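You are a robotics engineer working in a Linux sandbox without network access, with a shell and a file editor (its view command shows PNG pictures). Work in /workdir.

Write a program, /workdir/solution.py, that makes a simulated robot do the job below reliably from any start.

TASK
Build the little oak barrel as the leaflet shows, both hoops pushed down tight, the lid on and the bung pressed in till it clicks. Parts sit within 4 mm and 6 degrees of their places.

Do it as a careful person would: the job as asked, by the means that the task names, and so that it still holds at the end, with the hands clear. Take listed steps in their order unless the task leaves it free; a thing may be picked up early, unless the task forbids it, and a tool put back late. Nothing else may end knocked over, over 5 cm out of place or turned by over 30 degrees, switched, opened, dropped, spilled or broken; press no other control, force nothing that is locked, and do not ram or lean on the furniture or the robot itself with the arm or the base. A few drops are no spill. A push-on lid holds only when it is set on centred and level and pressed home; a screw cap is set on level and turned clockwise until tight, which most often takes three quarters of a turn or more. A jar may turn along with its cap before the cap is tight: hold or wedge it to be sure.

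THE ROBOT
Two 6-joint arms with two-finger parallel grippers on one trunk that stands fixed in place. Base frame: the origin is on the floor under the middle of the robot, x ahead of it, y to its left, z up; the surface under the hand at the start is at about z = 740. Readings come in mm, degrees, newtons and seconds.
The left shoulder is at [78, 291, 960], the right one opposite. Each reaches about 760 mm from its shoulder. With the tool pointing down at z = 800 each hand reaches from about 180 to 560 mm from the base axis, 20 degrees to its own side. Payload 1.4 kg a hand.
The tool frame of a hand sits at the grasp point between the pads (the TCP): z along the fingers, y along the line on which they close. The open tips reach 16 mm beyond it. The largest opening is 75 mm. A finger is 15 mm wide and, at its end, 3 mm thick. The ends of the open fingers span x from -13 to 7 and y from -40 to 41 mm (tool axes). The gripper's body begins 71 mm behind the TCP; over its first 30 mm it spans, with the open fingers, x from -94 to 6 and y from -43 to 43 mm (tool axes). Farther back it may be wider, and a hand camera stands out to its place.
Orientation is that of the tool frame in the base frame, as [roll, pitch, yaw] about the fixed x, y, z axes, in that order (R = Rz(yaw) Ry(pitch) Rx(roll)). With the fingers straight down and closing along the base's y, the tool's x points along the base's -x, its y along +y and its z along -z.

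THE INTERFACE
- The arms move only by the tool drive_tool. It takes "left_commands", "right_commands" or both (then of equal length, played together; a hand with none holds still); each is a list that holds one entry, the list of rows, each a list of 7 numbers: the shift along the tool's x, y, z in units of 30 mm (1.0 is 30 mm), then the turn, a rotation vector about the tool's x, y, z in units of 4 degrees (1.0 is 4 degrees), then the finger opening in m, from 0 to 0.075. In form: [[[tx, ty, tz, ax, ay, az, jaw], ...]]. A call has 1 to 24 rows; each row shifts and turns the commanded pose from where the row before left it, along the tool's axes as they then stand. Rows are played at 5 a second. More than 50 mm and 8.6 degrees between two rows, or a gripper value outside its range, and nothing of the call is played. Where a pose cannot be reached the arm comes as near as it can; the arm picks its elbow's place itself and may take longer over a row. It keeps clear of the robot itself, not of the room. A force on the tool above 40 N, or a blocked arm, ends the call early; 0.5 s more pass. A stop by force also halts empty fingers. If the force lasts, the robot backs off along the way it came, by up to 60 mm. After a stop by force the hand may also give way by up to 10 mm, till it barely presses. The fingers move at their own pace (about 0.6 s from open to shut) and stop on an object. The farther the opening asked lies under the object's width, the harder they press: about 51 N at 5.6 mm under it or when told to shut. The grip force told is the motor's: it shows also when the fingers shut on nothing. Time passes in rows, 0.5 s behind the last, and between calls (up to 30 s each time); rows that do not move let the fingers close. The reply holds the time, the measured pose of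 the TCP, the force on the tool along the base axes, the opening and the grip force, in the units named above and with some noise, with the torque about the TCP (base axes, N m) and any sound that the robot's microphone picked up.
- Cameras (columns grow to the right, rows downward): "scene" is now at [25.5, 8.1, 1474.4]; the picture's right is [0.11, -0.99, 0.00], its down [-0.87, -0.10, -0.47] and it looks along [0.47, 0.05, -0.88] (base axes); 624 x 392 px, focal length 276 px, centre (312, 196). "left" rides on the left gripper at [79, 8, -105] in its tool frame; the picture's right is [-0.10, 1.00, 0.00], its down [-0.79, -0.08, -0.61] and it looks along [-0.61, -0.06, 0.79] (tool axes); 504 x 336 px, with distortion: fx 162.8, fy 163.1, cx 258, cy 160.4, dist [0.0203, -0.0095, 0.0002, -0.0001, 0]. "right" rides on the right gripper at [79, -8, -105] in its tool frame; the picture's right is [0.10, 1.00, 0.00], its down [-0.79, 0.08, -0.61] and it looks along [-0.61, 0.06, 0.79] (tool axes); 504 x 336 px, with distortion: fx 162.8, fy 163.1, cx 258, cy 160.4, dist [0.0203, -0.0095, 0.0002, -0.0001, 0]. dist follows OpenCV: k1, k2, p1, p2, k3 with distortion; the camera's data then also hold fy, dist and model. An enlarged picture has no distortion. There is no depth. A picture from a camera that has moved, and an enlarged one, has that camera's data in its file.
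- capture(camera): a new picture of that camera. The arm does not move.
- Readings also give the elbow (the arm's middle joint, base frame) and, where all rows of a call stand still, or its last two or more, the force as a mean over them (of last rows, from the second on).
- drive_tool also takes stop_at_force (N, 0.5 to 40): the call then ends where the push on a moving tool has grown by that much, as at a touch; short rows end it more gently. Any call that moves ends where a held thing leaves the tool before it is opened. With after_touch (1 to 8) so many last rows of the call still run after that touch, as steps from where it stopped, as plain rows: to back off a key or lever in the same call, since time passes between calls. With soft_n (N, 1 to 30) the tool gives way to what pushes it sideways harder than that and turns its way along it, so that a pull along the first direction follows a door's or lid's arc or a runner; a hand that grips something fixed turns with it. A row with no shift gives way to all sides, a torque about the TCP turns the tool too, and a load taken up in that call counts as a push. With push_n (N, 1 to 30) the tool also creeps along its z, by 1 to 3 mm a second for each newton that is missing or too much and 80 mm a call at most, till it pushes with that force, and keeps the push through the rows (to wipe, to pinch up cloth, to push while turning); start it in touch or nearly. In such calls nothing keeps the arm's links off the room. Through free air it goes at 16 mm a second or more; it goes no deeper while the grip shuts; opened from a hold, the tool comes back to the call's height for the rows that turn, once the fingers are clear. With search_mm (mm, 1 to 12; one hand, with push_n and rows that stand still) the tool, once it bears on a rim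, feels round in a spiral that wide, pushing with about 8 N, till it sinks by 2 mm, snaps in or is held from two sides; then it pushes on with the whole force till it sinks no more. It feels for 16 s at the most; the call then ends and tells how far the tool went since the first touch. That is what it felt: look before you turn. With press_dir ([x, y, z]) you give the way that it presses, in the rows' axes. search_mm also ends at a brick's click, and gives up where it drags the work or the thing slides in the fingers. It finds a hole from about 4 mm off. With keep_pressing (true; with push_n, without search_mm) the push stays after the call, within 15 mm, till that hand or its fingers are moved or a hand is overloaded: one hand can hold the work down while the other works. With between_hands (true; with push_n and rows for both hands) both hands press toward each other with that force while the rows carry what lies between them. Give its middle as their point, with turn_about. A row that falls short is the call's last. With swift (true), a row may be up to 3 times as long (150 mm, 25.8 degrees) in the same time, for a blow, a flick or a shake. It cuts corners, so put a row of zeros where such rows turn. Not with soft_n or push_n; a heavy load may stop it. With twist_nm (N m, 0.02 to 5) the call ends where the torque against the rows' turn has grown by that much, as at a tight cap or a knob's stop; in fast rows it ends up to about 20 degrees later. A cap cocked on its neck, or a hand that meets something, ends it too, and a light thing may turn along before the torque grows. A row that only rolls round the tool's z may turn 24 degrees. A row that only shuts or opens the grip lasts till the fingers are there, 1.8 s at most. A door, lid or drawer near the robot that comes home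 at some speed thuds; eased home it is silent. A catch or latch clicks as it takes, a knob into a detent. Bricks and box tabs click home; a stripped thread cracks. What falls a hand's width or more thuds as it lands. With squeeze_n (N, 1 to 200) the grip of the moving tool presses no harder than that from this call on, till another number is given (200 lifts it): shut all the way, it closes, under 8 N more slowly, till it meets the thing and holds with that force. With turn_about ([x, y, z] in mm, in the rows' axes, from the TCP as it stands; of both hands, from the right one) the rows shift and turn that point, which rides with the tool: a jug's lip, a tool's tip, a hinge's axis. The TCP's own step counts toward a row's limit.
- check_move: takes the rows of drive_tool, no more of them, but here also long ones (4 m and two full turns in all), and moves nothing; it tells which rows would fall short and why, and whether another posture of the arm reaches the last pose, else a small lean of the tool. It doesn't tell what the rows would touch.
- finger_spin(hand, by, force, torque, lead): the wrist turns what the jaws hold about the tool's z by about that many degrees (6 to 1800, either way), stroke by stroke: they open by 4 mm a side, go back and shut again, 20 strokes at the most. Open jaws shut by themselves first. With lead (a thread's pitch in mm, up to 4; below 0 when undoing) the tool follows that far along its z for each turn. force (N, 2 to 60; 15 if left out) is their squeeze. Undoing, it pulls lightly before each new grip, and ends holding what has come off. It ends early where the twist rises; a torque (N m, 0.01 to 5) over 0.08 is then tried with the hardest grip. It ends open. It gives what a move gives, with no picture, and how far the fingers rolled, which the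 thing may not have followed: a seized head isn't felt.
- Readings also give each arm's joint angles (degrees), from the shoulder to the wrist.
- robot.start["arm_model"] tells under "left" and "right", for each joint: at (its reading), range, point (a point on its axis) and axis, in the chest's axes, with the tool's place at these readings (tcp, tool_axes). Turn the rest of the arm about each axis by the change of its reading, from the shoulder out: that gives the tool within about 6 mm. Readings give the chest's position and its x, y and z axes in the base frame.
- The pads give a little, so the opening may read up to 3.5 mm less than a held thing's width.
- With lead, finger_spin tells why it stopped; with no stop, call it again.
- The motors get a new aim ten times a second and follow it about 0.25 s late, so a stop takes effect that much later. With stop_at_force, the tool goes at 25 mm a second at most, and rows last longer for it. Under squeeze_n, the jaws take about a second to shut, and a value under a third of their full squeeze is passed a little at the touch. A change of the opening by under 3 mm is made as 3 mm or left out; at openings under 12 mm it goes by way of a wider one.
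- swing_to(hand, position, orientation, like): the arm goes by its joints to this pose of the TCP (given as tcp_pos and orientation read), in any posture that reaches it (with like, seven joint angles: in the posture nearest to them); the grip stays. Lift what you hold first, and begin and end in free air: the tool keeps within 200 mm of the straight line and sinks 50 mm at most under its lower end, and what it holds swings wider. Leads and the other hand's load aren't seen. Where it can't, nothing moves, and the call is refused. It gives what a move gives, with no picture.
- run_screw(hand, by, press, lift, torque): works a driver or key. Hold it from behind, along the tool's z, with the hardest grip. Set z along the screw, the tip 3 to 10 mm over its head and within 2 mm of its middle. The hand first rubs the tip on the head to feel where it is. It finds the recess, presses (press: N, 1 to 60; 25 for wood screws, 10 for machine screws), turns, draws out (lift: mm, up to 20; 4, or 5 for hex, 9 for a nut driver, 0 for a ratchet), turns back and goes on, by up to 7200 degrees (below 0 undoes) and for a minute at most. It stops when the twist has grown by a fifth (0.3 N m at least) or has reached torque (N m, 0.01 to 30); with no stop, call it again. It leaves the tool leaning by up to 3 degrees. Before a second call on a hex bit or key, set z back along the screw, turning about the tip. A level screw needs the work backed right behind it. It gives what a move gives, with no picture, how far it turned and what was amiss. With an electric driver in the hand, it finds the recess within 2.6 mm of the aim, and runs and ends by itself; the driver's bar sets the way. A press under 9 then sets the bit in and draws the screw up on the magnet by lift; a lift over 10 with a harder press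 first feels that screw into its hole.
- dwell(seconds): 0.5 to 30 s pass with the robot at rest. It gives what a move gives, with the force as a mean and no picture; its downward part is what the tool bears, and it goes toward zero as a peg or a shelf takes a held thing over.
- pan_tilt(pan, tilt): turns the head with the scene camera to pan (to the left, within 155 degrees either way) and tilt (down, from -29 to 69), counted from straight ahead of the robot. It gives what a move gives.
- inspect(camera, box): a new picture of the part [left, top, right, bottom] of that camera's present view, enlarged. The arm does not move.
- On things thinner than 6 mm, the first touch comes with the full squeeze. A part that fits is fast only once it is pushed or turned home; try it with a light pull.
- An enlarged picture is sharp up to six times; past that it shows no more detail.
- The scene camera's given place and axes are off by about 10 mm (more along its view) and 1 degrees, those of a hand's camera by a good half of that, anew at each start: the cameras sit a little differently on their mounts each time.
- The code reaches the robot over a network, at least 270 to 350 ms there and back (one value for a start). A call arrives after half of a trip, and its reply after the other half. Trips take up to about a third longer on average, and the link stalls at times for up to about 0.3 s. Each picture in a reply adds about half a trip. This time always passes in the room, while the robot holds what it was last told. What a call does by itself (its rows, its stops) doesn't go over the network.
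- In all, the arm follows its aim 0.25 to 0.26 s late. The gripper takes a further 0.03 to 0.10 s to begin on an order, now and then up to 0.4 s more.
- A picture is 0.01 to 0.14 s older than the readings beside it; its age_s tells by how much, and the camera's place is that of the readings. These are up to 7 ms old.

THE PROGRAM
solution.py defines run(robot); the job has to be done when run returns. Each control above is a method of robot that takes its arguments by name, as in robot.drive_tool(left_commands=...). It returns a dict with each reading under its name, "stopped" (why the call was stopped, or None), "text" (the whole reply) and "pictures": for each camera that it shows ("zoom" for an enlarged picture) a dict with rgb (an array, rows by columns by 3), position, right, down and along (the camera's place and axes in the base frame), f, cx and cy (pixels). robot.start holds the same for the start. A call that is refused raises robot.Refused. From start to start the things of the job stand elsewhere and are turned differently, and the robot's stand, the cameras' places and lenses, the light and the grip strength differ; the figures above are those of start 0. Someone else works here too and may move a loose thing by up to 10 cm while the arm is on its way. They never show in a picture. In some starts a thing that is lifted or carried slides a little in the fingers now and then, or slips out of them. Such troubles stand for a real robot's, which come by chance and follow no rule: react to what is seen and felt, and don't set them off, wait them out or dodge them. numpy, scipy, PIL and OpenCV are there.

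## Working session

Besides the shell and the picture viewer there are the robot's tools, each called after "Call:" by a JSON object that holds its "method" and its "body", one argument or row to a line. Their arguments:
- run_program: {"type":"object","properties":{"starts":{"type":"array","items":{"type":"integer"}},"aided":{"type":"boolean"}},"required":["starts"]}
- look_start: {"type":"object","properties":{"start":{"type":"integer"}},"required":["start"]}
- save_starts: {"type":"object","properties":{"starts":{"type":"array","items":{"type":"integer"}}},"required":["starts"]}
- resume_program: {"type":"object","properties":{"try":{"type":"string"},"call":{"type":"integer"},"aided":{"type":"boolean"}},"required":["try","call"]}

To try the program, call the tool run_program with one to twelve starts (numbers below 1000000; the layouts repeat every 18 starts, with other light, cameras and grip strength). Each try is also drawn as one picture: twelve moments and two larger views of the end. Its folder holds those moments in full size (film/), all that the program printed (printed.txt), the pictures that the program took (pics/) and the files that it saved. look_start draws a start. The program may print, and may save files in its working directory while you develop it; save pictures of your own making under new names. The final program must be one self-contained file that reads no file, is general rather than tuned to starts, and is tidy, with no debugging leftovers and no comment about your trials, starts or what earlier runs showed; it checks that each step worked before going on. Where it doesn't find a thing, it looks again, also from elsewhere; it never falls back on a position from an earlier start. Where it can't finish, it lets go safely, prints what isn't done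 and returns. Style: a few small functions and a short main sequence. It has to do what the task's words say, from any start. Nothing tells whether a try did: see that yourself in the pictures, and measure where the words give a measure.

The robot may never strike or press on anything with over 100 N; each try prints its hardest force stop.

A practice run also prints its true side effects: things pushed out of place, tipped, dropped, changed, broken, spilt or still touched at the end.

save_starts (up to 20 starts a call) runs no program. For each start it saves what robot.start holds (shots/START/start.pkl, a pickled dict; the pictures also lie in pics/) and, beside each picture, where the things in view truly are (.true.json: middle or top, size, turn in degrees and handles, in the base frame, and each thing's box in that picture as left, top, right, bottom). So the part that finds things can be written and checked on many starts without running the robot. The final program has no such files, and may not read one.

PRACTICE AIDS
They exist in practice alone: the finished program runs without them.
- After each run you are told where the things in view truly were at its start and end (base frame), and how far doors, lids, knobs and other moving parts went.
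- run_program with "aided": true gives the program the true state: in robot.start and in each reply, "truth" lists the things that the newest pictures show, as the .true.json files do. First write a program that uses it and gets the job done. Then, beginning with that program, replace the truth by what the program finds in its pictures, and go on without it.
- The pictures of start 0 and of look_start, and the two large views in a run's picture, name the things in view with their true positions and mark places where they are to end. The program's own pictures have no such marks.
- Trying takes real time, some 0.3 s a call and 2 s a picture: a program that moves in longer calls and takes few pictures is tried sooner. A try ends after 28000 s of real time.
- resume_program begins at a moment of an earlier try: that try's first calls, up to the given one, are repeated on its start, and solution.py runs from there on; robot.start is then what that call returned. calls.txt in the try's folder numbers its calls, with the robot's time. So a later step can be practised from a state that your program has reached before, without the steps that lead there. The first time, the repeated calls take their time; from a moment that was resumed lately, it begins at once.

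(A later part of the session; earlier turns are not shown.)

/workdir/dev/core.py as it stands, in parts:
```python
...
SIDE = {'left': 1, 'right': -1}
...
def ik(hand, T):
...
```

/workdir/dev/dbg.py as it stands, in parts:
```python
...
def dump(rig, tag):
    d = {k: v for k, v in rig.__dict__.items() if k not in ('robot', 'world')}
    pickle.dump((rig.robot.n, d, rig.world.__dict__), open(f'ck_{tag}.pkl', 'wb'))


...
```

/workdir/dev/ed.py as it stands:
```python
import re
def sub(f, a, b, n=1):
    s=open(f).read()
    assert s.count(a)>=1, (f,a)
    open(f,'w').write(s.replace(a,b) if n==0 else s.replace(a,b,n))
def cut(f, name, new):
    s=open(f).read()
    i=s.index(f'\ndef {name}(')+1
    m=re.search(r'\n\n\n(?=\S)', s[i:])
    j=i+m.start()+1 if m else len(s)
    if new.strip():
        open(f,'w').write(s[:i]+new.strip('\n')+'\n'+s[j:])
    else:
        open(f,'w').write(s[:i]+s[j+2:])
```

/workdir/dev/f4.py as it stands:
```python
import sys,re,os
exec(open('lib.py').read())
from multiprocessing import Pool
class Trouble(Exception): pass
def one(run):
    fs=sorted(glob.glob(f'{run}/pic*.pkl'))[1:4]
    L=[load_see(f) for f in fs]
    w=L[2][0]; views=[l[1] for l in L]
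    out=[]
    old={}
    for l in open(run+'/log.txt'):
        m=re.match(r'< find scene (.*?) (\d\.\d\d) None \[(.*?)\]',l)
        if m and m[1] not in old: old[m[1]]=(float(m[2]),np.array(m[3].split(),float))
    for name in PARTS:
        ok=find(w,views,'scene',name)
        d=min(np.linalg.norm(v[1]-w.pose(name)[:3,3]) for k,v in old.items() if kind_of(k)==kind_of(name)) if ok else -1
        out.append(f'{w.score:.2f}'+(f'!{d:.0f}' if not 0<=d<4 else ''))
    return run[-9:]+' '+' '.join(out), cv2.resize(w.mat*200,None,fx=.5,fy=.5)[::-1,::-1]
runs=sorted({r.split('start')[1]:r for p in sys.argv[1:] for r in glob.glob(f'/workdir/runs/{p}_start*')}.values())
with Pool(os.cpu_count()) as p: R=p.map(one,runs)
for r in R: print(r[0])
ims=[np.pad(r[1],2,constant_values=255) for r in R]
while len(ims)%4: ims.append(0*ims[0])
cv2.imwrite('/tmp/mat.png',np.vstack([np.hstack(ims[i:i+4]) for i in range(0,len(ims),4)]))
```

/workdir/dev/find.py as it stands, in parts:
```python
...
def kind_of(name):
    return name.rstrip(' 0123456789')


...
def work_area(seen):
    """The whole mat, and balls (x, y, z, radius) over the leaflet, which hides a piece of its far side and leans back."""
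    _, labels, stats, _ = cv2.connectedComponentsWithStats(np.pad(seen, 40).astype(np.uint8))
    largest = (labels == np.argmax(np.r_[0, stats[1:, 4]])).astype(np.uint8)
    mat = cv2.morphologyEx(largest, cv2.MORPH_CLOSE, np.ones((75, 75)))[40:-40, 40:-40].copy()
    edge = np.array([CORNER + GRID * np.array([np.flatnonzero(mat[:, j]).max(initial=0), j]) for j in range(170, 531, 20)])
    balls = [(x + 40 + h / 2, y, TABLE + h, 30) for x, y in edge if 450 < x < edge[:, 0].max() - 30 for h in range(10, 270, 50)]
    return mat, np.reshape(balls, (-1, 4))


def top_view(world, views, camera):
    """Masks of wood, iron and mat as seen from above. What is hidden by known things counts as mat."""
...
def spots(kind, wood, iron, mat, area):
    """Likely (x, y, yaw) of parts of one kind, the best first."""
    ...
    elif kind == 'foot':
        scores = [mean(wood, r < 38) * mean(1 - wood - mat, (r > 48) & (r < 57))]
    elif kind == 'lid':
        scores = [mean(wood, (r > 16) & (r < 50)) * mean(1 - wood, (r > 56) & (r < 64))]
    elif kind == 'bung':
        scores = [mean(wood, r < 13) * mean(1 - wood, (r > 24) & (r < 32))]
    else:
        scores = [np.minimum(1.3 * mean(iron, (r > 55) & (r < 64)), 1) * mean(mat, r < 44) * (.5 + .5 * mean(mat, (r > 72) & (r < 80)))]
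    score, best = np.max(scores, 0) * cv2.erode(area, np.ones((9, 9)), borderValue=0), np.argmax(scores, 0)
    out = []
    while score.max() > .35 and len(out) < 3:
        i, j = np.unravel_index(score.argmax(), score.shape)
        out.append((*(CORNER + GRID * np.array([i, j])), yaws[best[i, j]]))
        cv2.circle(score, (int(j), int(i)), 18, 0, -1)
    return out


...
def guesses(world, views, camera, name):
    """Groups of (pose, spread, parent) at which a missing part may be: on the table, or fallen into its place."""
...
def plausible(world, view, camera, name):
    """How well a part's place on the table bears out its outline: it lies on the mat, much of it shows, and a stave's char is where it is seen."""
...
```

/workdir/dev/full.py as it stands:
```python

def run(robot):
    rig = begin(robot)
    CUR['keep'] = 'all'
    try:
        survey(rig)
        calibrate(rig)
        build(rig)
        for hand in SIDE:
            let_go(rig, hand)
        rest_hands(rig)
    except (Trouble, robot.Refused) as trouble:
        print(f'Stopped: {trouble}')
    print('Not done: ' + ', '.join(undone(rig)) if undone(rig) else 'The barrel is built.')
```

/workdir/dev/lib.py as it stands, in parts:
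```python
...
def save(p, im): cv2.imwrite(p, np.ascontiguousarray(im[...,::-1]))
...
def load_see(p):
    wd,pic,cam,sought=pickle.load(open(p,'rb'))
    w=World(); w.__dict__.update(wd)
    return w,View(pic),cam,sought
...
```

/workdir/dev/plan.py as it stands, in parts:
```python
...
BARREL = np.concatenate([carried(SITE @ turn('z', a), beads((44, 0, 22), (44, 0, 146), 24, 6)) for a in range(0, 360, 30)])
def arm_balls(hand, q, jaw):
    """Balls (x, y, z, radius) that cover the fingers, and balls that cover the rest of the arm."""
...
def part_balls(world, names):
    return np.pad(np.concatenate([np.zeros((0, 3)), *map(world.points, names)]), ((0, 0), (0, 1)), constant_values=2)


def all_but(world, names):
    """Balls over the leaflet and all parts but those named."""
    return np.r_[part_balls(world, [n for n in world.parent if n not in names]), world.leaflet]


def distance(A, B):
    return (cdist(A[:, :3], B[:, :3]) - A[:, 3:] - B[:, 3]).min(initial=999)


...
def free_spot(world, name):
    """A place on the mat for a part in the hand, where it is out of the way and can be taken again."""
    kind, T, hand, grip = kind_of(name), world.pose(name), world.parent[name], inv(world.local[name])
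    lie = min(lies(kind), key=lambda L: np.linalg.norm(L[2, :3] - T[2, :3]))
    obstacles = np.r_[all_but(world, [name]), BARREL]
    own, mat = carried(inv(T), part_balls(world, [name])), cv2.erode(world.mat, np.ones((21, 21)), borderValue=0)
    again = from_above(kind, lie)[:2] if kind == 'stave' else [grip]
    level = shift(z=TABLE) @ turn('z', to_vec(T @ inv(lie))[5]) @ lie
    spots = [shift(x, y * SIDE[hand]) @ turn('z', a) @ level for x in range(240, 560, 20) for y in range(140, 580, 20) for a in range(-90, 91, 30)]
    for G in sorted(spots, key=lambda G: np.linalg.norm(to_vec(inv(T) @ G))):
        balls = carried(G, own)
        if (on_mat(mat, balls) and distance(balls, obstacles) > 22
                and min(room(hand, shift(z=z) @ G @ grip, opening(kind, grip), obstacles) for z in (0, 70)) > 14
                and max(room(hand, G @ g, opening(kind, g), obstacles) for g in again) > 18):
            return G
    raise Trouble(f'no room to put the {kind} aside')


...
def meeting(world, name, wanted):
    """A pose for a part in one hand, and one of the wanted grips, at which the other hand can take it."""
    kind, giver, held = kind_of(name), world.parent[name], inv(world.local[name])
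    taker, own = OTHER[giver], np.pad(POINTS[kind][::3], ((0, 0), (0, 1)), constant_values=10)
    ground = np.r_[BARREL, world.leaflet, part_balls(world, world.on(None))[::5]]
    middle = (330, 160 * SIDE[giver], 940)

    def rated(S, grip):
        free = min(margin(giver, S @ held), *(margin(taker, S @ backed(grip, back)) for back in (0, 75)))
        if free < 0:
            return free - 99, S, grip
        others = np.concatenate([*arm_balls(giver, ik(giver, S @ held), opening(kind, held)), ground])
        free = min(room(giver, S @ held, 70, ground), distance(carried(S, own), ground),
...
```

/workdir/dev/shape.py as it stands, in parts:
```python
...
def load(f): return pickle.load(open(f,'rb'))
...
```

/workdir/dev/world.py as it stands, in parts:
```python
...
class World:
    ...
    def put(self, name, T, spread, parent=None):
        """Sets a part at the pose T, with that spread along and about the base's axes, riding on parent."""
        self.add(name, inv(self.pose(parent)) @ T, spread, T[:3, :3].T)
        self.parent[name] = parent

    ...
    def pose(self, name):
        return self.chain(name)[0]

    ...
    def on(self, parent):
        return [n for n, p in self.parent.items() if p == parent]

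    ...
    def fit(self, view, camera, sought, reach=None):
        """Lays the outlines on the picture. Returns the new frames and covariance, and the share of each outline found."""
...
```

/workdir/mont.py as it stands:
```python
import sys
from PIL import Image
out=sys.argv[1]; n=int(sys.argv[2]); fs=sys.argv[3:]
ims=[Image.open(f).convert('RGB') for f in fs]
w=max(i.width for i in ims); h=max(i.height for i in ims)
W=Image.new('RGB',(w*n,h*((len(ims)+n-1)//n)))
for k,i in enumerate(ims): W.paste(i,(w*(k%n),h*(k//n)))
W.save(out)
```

```bash
cd /workdir/runs; head -36 031_start16/log.txt | cut -c1-150; ls 031_start16/o*.jpg | head -20 | tr '\n' ' '; python3 ../mont.py /tmp/a.png 3 $(grep -E "camera: .*bung" 031_start16/log.txt | sed -E 's/.*\[([0-9]+)\].*/031_start16\/o\1.jpg/' | head -6)
```

```text
== bung [564] t=959.9
> place_bung bung
> take bung 19.8 right [-10.  -5.  15.]
  [566] right camera: bung 0
< find right camera bung 0.55 NOT FOUND
TROUBLE [567] the bung is not where it was
> survey
< follow_barrel 0.72 [326.6  -0.5 739.7  -0.    0.7  22.5]
  [576] scene: 
  [576] scene: 
  [576] scene: foot 44
< find scene bung 0.58 None [533.1 -25.3 754. ] x [ 0.1 -0.  -1. ] z [ 1.  -0.   0.1]
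== bung [577] t=983.3
> place_bung bung
> take bung 18.1 right [-10.  -5.  15.]
  [579] right camera: bung 13
< find right camera bung 0.55 NOT FOUND
TROUBLE [580] the bung is not where it was
> survey
< follow_barrel 0.72 [326.5  -0.5 739.7  -0.    0.7  22.7]
  [589] scene: 
  [589] scene: 
  [589] scene: foot 48
< find scene bung 0.57 None [532.9 -25.5 754. ] x [ 0.1 -0.  -1. ] z [ 1.  -0.   0.1]
== bung [590] t=1006.7
> place_bung bung
> take bung 17.6 right [-10.  -5.  15.]
  [592] right camera: bung 9
< find right camera bung 0.55 NOT FOUND
TROUBLE [593] the bung is not where it was
> survey
< follow_barrel 0.73 [326.4  -0.5 739.7  -0.    0.7  22.6]
  [602] scene: 
  [602] scene: 
  [602] scene: foot 47
< find scene bung 0.57 None [532.9 -25.2 754. ] x [ 0.1 -0.  -1. ] z [ 1.  -0.   0.1]
031_start16/o566.jpg 031_start16/o576.jpg 031_start16/o579.jpg 031_start16/o589.jpg 031_start16/o592.jpg 031_start16/o602.jpg 031_start16/o605.jpg 031_start16/o615.jpg 031_start16/o618.jpg 031_start16/o628.jpg 031_start16/o631.jpg 
```

View /tmp/a.png

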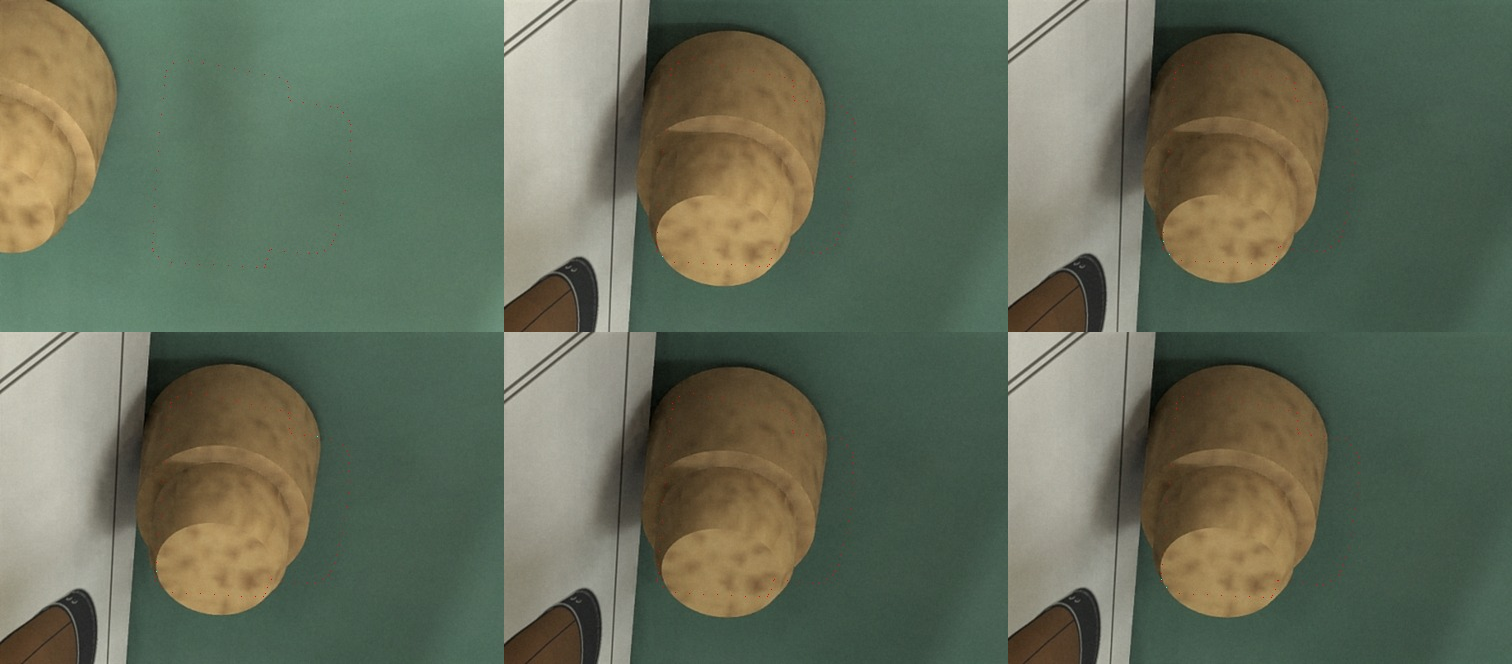

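```bash
cd /workdir/dev; cat > f5.py <<'PY'
import sys
exec(open('lib.py').read())
class Trouble(Exception): pass
w,v,cam,_=load_see(sys.argv[1]); name=sys.argv[2]
w.parent.pop(name,None)
masks=top_view(w,[v],cam)
print(spots(kind_of(name),*masks,w.mat))
for group in list(guesses(w,[v],cam,name)):
    for T,spread,parent in group:
        w.put(name,T,spread,parent)
        local,P,share=w.fit(v,cam,[name],10)
        w.local[name]=local[name]
        print(share, round(plausible(w,v,cam,name),2), w.pose(name)[:3,3], w.pose(name)[:3,2])
a=np.dstack([w.mat*80+170*m for m in masks]).astype(np.uint8)
save('/tmp/mat.png',np.vstack([a,np.pad(v.rgb,((0,0),(0,700-v.rgb.shape[1]),(0,0)))]))
PY
python3 f5.py ../runs/031_start16/pic580.pkl bung
```

```text
[]
{'bung': None} 0.53 [329.    -0.7  902.77] [0.01 0.   1.  ]
{'bung': None} 0.62 [328.49  -1.28 908.53] [-0.01 -0.02  1.  ]
```

View /tmp/mat.png

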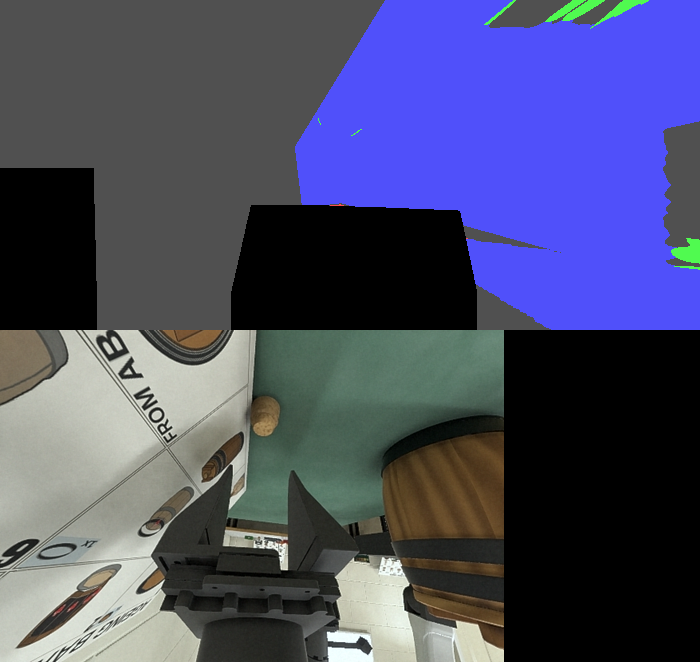

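```bash
cd /workdir/dev; python3 - <<'PY'
from ed import *
sub('find.py','''    """The whole mat, and balls (x, y, z, radius) over the leaflet, which hides a piece of its far side and leans back."""''','''    """The whole mat with a margin, and balls (x, y, z, radius) over the leaflet, which hides a piece of its far side and leans back."""''')
sub('find.py',"    mat = cv2.morphologyEx(largest, cv2.MORPH_CLOSE, np.ones((75, 75)))[40:-40, 40:-40].copy()\n","    mat = cv2.erode(cv2.dilate(largest, np.ones((75, 75))), np.ones((55, 55)))[40:-40, 40:-40].copy()\n")
sub('find.py',"balls = [(x + 40 + h / 2,","balls = [(x + 20 + h / 2,")
sub('find.py',"* cv2.erode(area, np.ones((9, 9)), borderValue=0)","* area")
sub('plan.py',"cv2.erode(world.mat, np.ones((21, 21)), borderValue=0)","cv2.erode(world.mat, np.ones((41, 41)), borderValue=0)")
PY
OMP_NUM_THREADS=1 python3 f4.py 024 025 | grep -c '!'; python3 - <<'PY'
import pickle,glob
exec(open('/workdir/dev/lib.py').read())
run='/workdir/runs/025_start16'
L=[load_see(f) for f in sorted(glob.glob(f'{run}/pic*.pkl'))[1:4]]
w0=L[2][0]; top_view(w0,[l[1] for l in L],'scene')
p='/workdir/runs/027_start16/ck_564.pkl'
n,d,wd=pickle.load(open(p,'rb')); wd['mat'],wd['leaflet']=w0.mat,w0.leaflet; pickle.dump((n,d,wd),open(p,'wb'))
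PY
./res.py "027_start16;564"
```

```text
0
undefined set()
unused {'run', 'calibrate'}
built
```

Call:
{"method": "resume_program", "body": {
  "try": "027_start16",
  "call": 564
}}

```text
start 16: the program ran to its end; ended at 1082 s after 63 calls; force stops 0; side effects: none; picture: runs/033_start16/film.png
truly, at the start (base frame, mm): barrel foot middle [456.0, -64.0, 752.0], turned -99.0 degrees; oak stave middle [275.0, 69.0, 751.0], turned -118.0 degrees; oak stave middle [281.0, -121.0, 751.0], turned -174.0 degrees; oak stave middle [252.0, -234.0, 751.0], turned -172.0 degrees; oak stave middle [263.0, -309.0, 751.0], turned 155.0 degrees; oak stave middle [257.0, 191.0, 751.0], turned -159.0 degrees; oak stave middle [266.0, 302.0, 751.0], turned -151.0 degrees; oak stave middle [275.0, 373.0, 751.0], turned 122.0 degrees; oak stave middle [335.0, 510.0, 751.0], turned 160.0 degrees; large hoop middle [460.0, 216.0, 748.0], turned 161.0 degrees; small hoop middle [541.0, 484.0, 748.0], turned 24.0 degrees; barrel lid middle [454.0, -238.0, 755.0], turned 68.0 degrees; cork bung middle [296.0, -391.0, 755.0], turned -96.0 degrees; barrel leaflet middle [664.0, 4.0, 873.0], turned -93.0 degrees
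truly, at the end (base frame, mm): barrel foot middle [336.0, 7.0, 752.0], turned -103.0 degrees; oak stave middle [291.0, -19.0, 824.0], turned -148.0 degrees; oak stave middle [387.0, -3.0, 824.0], turned -13.0 degrees; oak stave middle [363.0, -36.0, 824.0], turned -58.0 degrees; oak stave middle [323.0, -43.0, 824.0], turned -103.0 degrees; oak stave middle [308.0, 54.0, 824.0], turned 122.0 degrees; oak stave middle [284.0, 21.0, 824.0], turned 167.0 degrees; large hoop middle [335.0, 9.0, 867.0], turned -163.0 degrees; small hoop middle [335.0, 10.0, 891.0], turned -65.0 degrees; barrel lid middle [335.0, 11.0, 912.0], turned 128.0 degrees; cork bung middle [335.0, 11.0, 917.0], turned 10.0 degrees; folded teal t-shirt middle [353.0, -681.0, 771.0], turned -89.0 degrees; folded teal t-shirt middle [344.0, -678.0, 750.0], turned -91.0 degrees
/workdir/runs/027_start16/ck_564.pkl
Trying again: the bung is not where it was
[]
```

```bash
cd /workdir/runs; cat 033_start16/log.txt | cut -c1-150
```

```text
== bung [564] t=959.9
> place_bung bung
> take bung 19.8 right [-10.  -5.  15.]
  [566] right camera: bung 0
< find right camera bung 0.92 None [552.5 -25.3 770.1] x [ 1. -0. -0.] z [-0. -0. -1.]
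TROUBLE [567] the bung is not where it was
> survey
< follow_barrel 0.73 [326.6  -0.5 739.7  -0.    0.7  22.6]
  [576] scene: 
  [576] scene: 
  [576] scene: foot 44, bung 90
== bung [577] t=982.8
> place_bung bung
> take bung 3.2 left [-4. -3. -8.]
  [579] left camera: bung 95
  [581] left camera: bung 92
    [582] left [546.8 -22.3 779. ] short [-0.5  0.4  0.3] F [3.2, -2.1, 0.0] gap 46.1
    [583] left [547.2 -22.  778.8] short  F [0.8, 0.8, 1.8] gap 21.4
  [585] left camera: bung 77
> hand_over bung
  [587] left camera: foot 56, large 86, small 64, bung 76
  [589] right camera: bung 81
  [591] right camera: bung 90
    [593] right [331.  143.7 984.9] short  F [0.6, 0.3, 0.3] gap 28.8
    [594] left [324.7 186.9 988.3] short  F [-0.3, 0.0, -0.4] gap 49.2
  [596] left camera: foot 23/5, large 88/4, small 97/4, s5 42/4, bung 79
  [597] right camera: bung 43
  [601] right camera: bung 82
    slid [-0.6 -1.8  2.  -0.2  0.3  0.4]
  [604] right camera: lid 76/9, large 75/9, small 75/9, bung 75
  [605] scene: lid 2, large 5, small 4, s3 0, s4 14
  [607] right camera: lid 70/3, large 58/3, small 76/3, bung 77
  [609] right camera: lid 76, large 55, small 76, bung 65
    [610] right [331.9  -2.8 944.4] short [1.1 0.3 2.3] F [0.9, -1.9, 3.4] gap 28.8
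   !! [611] heard: snap
    [611] right [332.3   0.6 934.6] short [ 1.5  3.  12.4] F [-0.3, -5.3, 23.2] gap 28.8
    [613] right [333.2   1.7 938.3] short  F [-0.5, 0.5, -0.7] gap 41.8
  [615] right camera: lid 6
  [617] scene: foot 0, lid 1, large 4, small 7, s3 5, s7 24, s4 16, s0 0
< leave right bung [-0.   0.   4.6  0.   0.   0. ]
> survey
< follow_barrel 0.66 [333.5   7.2 739.4  -0.3   0.5  23.7]
  [626] scene: 
  [626] scene: 
  [626] scene: foot 44
```

View /workdir/runs/033_start16/film.png

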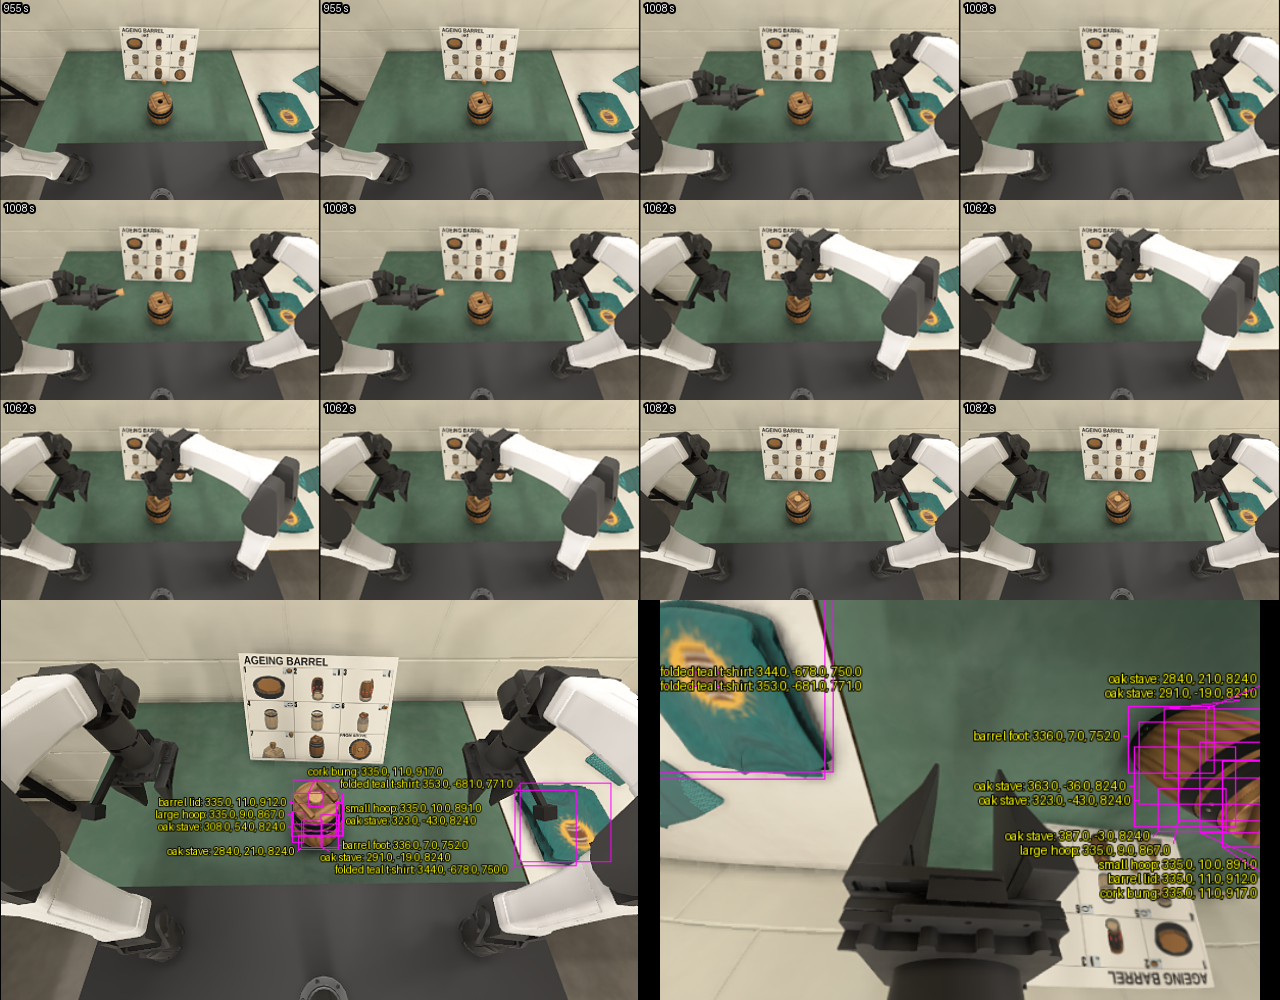

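```bash
cd /workdir/dev; cat > c5.py <<'PY'
import sys
exec(open('lib.py').read())
for f in sorted(glob.glob(sys.argv[1]+'/see*.pkl')):
    w,v,cam,_=load_see(f)
    B=part_balls(w,['foot',*w.on('foot')])
    out=[]
    for h in SIDE:
        q=ik(h,w.pose(h)); 
        if q is None: q=w.q[h]
        a,b=arm_balls(h,q,w.gap[h])
        out.append((round(distance(a,B)),round(distance(b,B)),round(distance(np.r_[a,b],w.leaflet)), q.round().tolist()))
    print(f[-10:],out)
PY
python3 c5.py ../runs/033_start16; sed -n '583,600p' ../runs/033_start16/calls.txt | tr '\n' ';'; cd ../runs; python3 ../mont.py /tmp/a.png 3 033_start16/o{587,589,591,596,597,604}.jpg
```

```text
see566.pkl [(271, 260, 284, [-8.0, 6.0, 103.0, 71.0, 90.0, -7.0]), (68, 69, 41, [27.0, 52.0, 64.0, 46.0, 65.0, -59.0])]
see576.pkl [(523, 310, 504, [-70.0, 1.0, 101.0, 68.0, 90.0, -1.0]), (511, 309, 500, [-71.0, 0.0, 101.0, 69.0, 90.0, -1.0])]
see579.pkl [(111, 22, 23, [33.0, 61.0, 45.0, 44.0, 88.0, -2.0]), (254, 262, 288, [-8.0, 6.0, 102.0, 71.0, 90.0, -8.0])]
see581.pkl [(107, 12, 10, [33.0, 63.0, 51.0, 36.0, 89.0, -2.0]), (254, 262, 288, [-8.0, 6.0, 102.0, 71.0, 90.0, -8.0])]
see585.pkl [(118, 19, 31, [33.0, 61.0, 45.0, 44.0, 90.0, -1.0]), (254, 262, 288, [-8.0, 6.0, 102.0, 71.0, 90.0, -8.0])]
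see587.pkl [(134, 212, 295, [-12.0, -4.0, 137.0, 40.0, 27.0, 91.0]), (254, 262, 288, [-8.0, 6.0, 102.0, 71.0, 90.0, -8.0])]
see589.pkl [(134, 212, 295, [-13.0, -4.0, 137.0, 40.0, 27.0, 91.0]), (13, 10, 223, [36.0, 18.0, 134.0, -49.0, 51.0, 92.0])]
see591.pkl [(134, 212, 295, [-12.0, -4.0, 137.0, 40.0, 28.0, 91.0]), (16, 10, 228, [40.0, 21.0, 129.0, -49.0, 54.0, 93.0])]
see596.pkl [(181, 262, 313, [-24.0, -1.0, 129.0, 66.0, 28.0, 68.0]), (32, 5, 229, [45.0, 26.0, 123.0, -48.0, 59.0, 95.0])]
see597.pkl [(181, 261, 314, [-23.0, -1.0, 129.0, 66.0, 27.0, 68.0]), (33, 6, 229, [45.0, 26.0, 123.0, -48.0, 59.0, 95.0])]
see601.pkl [(254, 259, 284, [-7.0, 6.0, 103.0, 71.0, 90.0, -7.0]), (85, 125, 248, [26.0, 16.0, 88.0, 76.0, 90.0, 26.0])]
see604.pkl [(254, 259, 284, [-7.0, 6.0, 103.0, 71.0, 90.0, -7.0]), (43, 108, 237, [42.0, 22.0, 78.0, 69.0, 63.0, -69.0])]
see605.pkl [(254, 259, 284, [-7.0, 6.0, 103.0, 71.0, 90.0, -7.0]), (40, 110, 239, [42.0, 22.0, 79.0, 70.0, 64.0, -69.0])]
see607.pkl [(254, 259, 284, [-7.0, 6.0, 103.0, 71.0, 90.0, -7.0]), (24, 85, 227, [42.0, 22.0, 84.0, 63.0, 63.0, -68.0])]
see609.pkl [(254, 259, 284, [-7.0, 6.0, 103.0, 71.0, 90.0, -7.0]), (18, 78, 225, [42.0, 22.0, 85.0, 62.0, 63.0, -68.0])]
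see615.pkl [(254, 259, 284, [-7.0, 6.0, 103.0, 71.0, 90.0, -7.0]), (36, 105, 238, [43.0, 23.0, 78.0, 68.0, 64.0, -67.0])]
see617.pkl [(254, 259, 284, [-7.0, 6.0, 103.0, 71.0, 90.0, -7.0]), (259, 260, 289, [-8.0, 5.0, 104.0, 71.0, 90.0, -8.0])]
see626.pkl [(507, 307, 504, [-70.0, 1.0, 100.0, 68.0, 90.0, -0.0]), (527, 319, 500, [-71.0, 2.0, 99.0, 69.0, 90.0, -0.0])]
583 993.3 s drive_tool;584 995.3 s drive_tool;585 995.6 s inspect;586 1008.1 s drive_tool;587 1008.4 s inspect;588 1012.9 s drive_tool;589 1013.2 s inspect;590 1015.1 s drive_tool;591 1015.5 s inspect;592 1017.8 s drive_tool;593 1019.4 s drive_tool;594 1021.0 s drive_tool;595 1022.6 s drive_tool;596 1023.0 s inspect;597 1023.9 s inspect;598 1028.6 s drive_tool;599 1034.8 s drive_tool;600 1036.0 s drive_tool;
```

View /tmp/a.png

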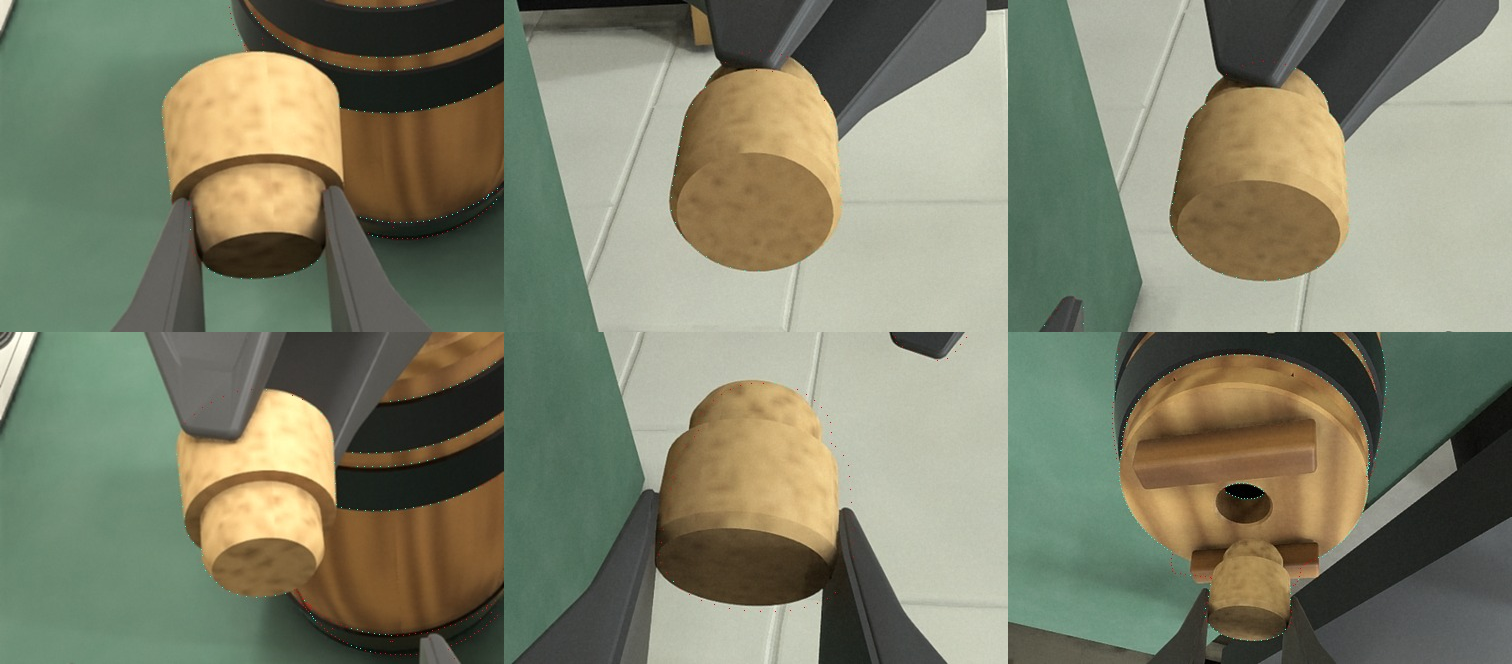

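```bash
cd /workdir/dev; python3 - <<'PY'
from ed import *
sub('plan.py',"ground = np.r_[BARREL, world.leaflet, part_balls(world, world.on(None))[::5]]","ground = np.r_[BARREL, world.leaflet, all_but(world, [name])[::5]]")
PY
mkdir -p old/v033; cp core.py vis.py parts.py world.py find.py plan.py rig.py job.py old/v033/; ./mk.sh full.py; python3 undefined.py ../solution.py
```

```text
undefined set()
unused {'run'}
```

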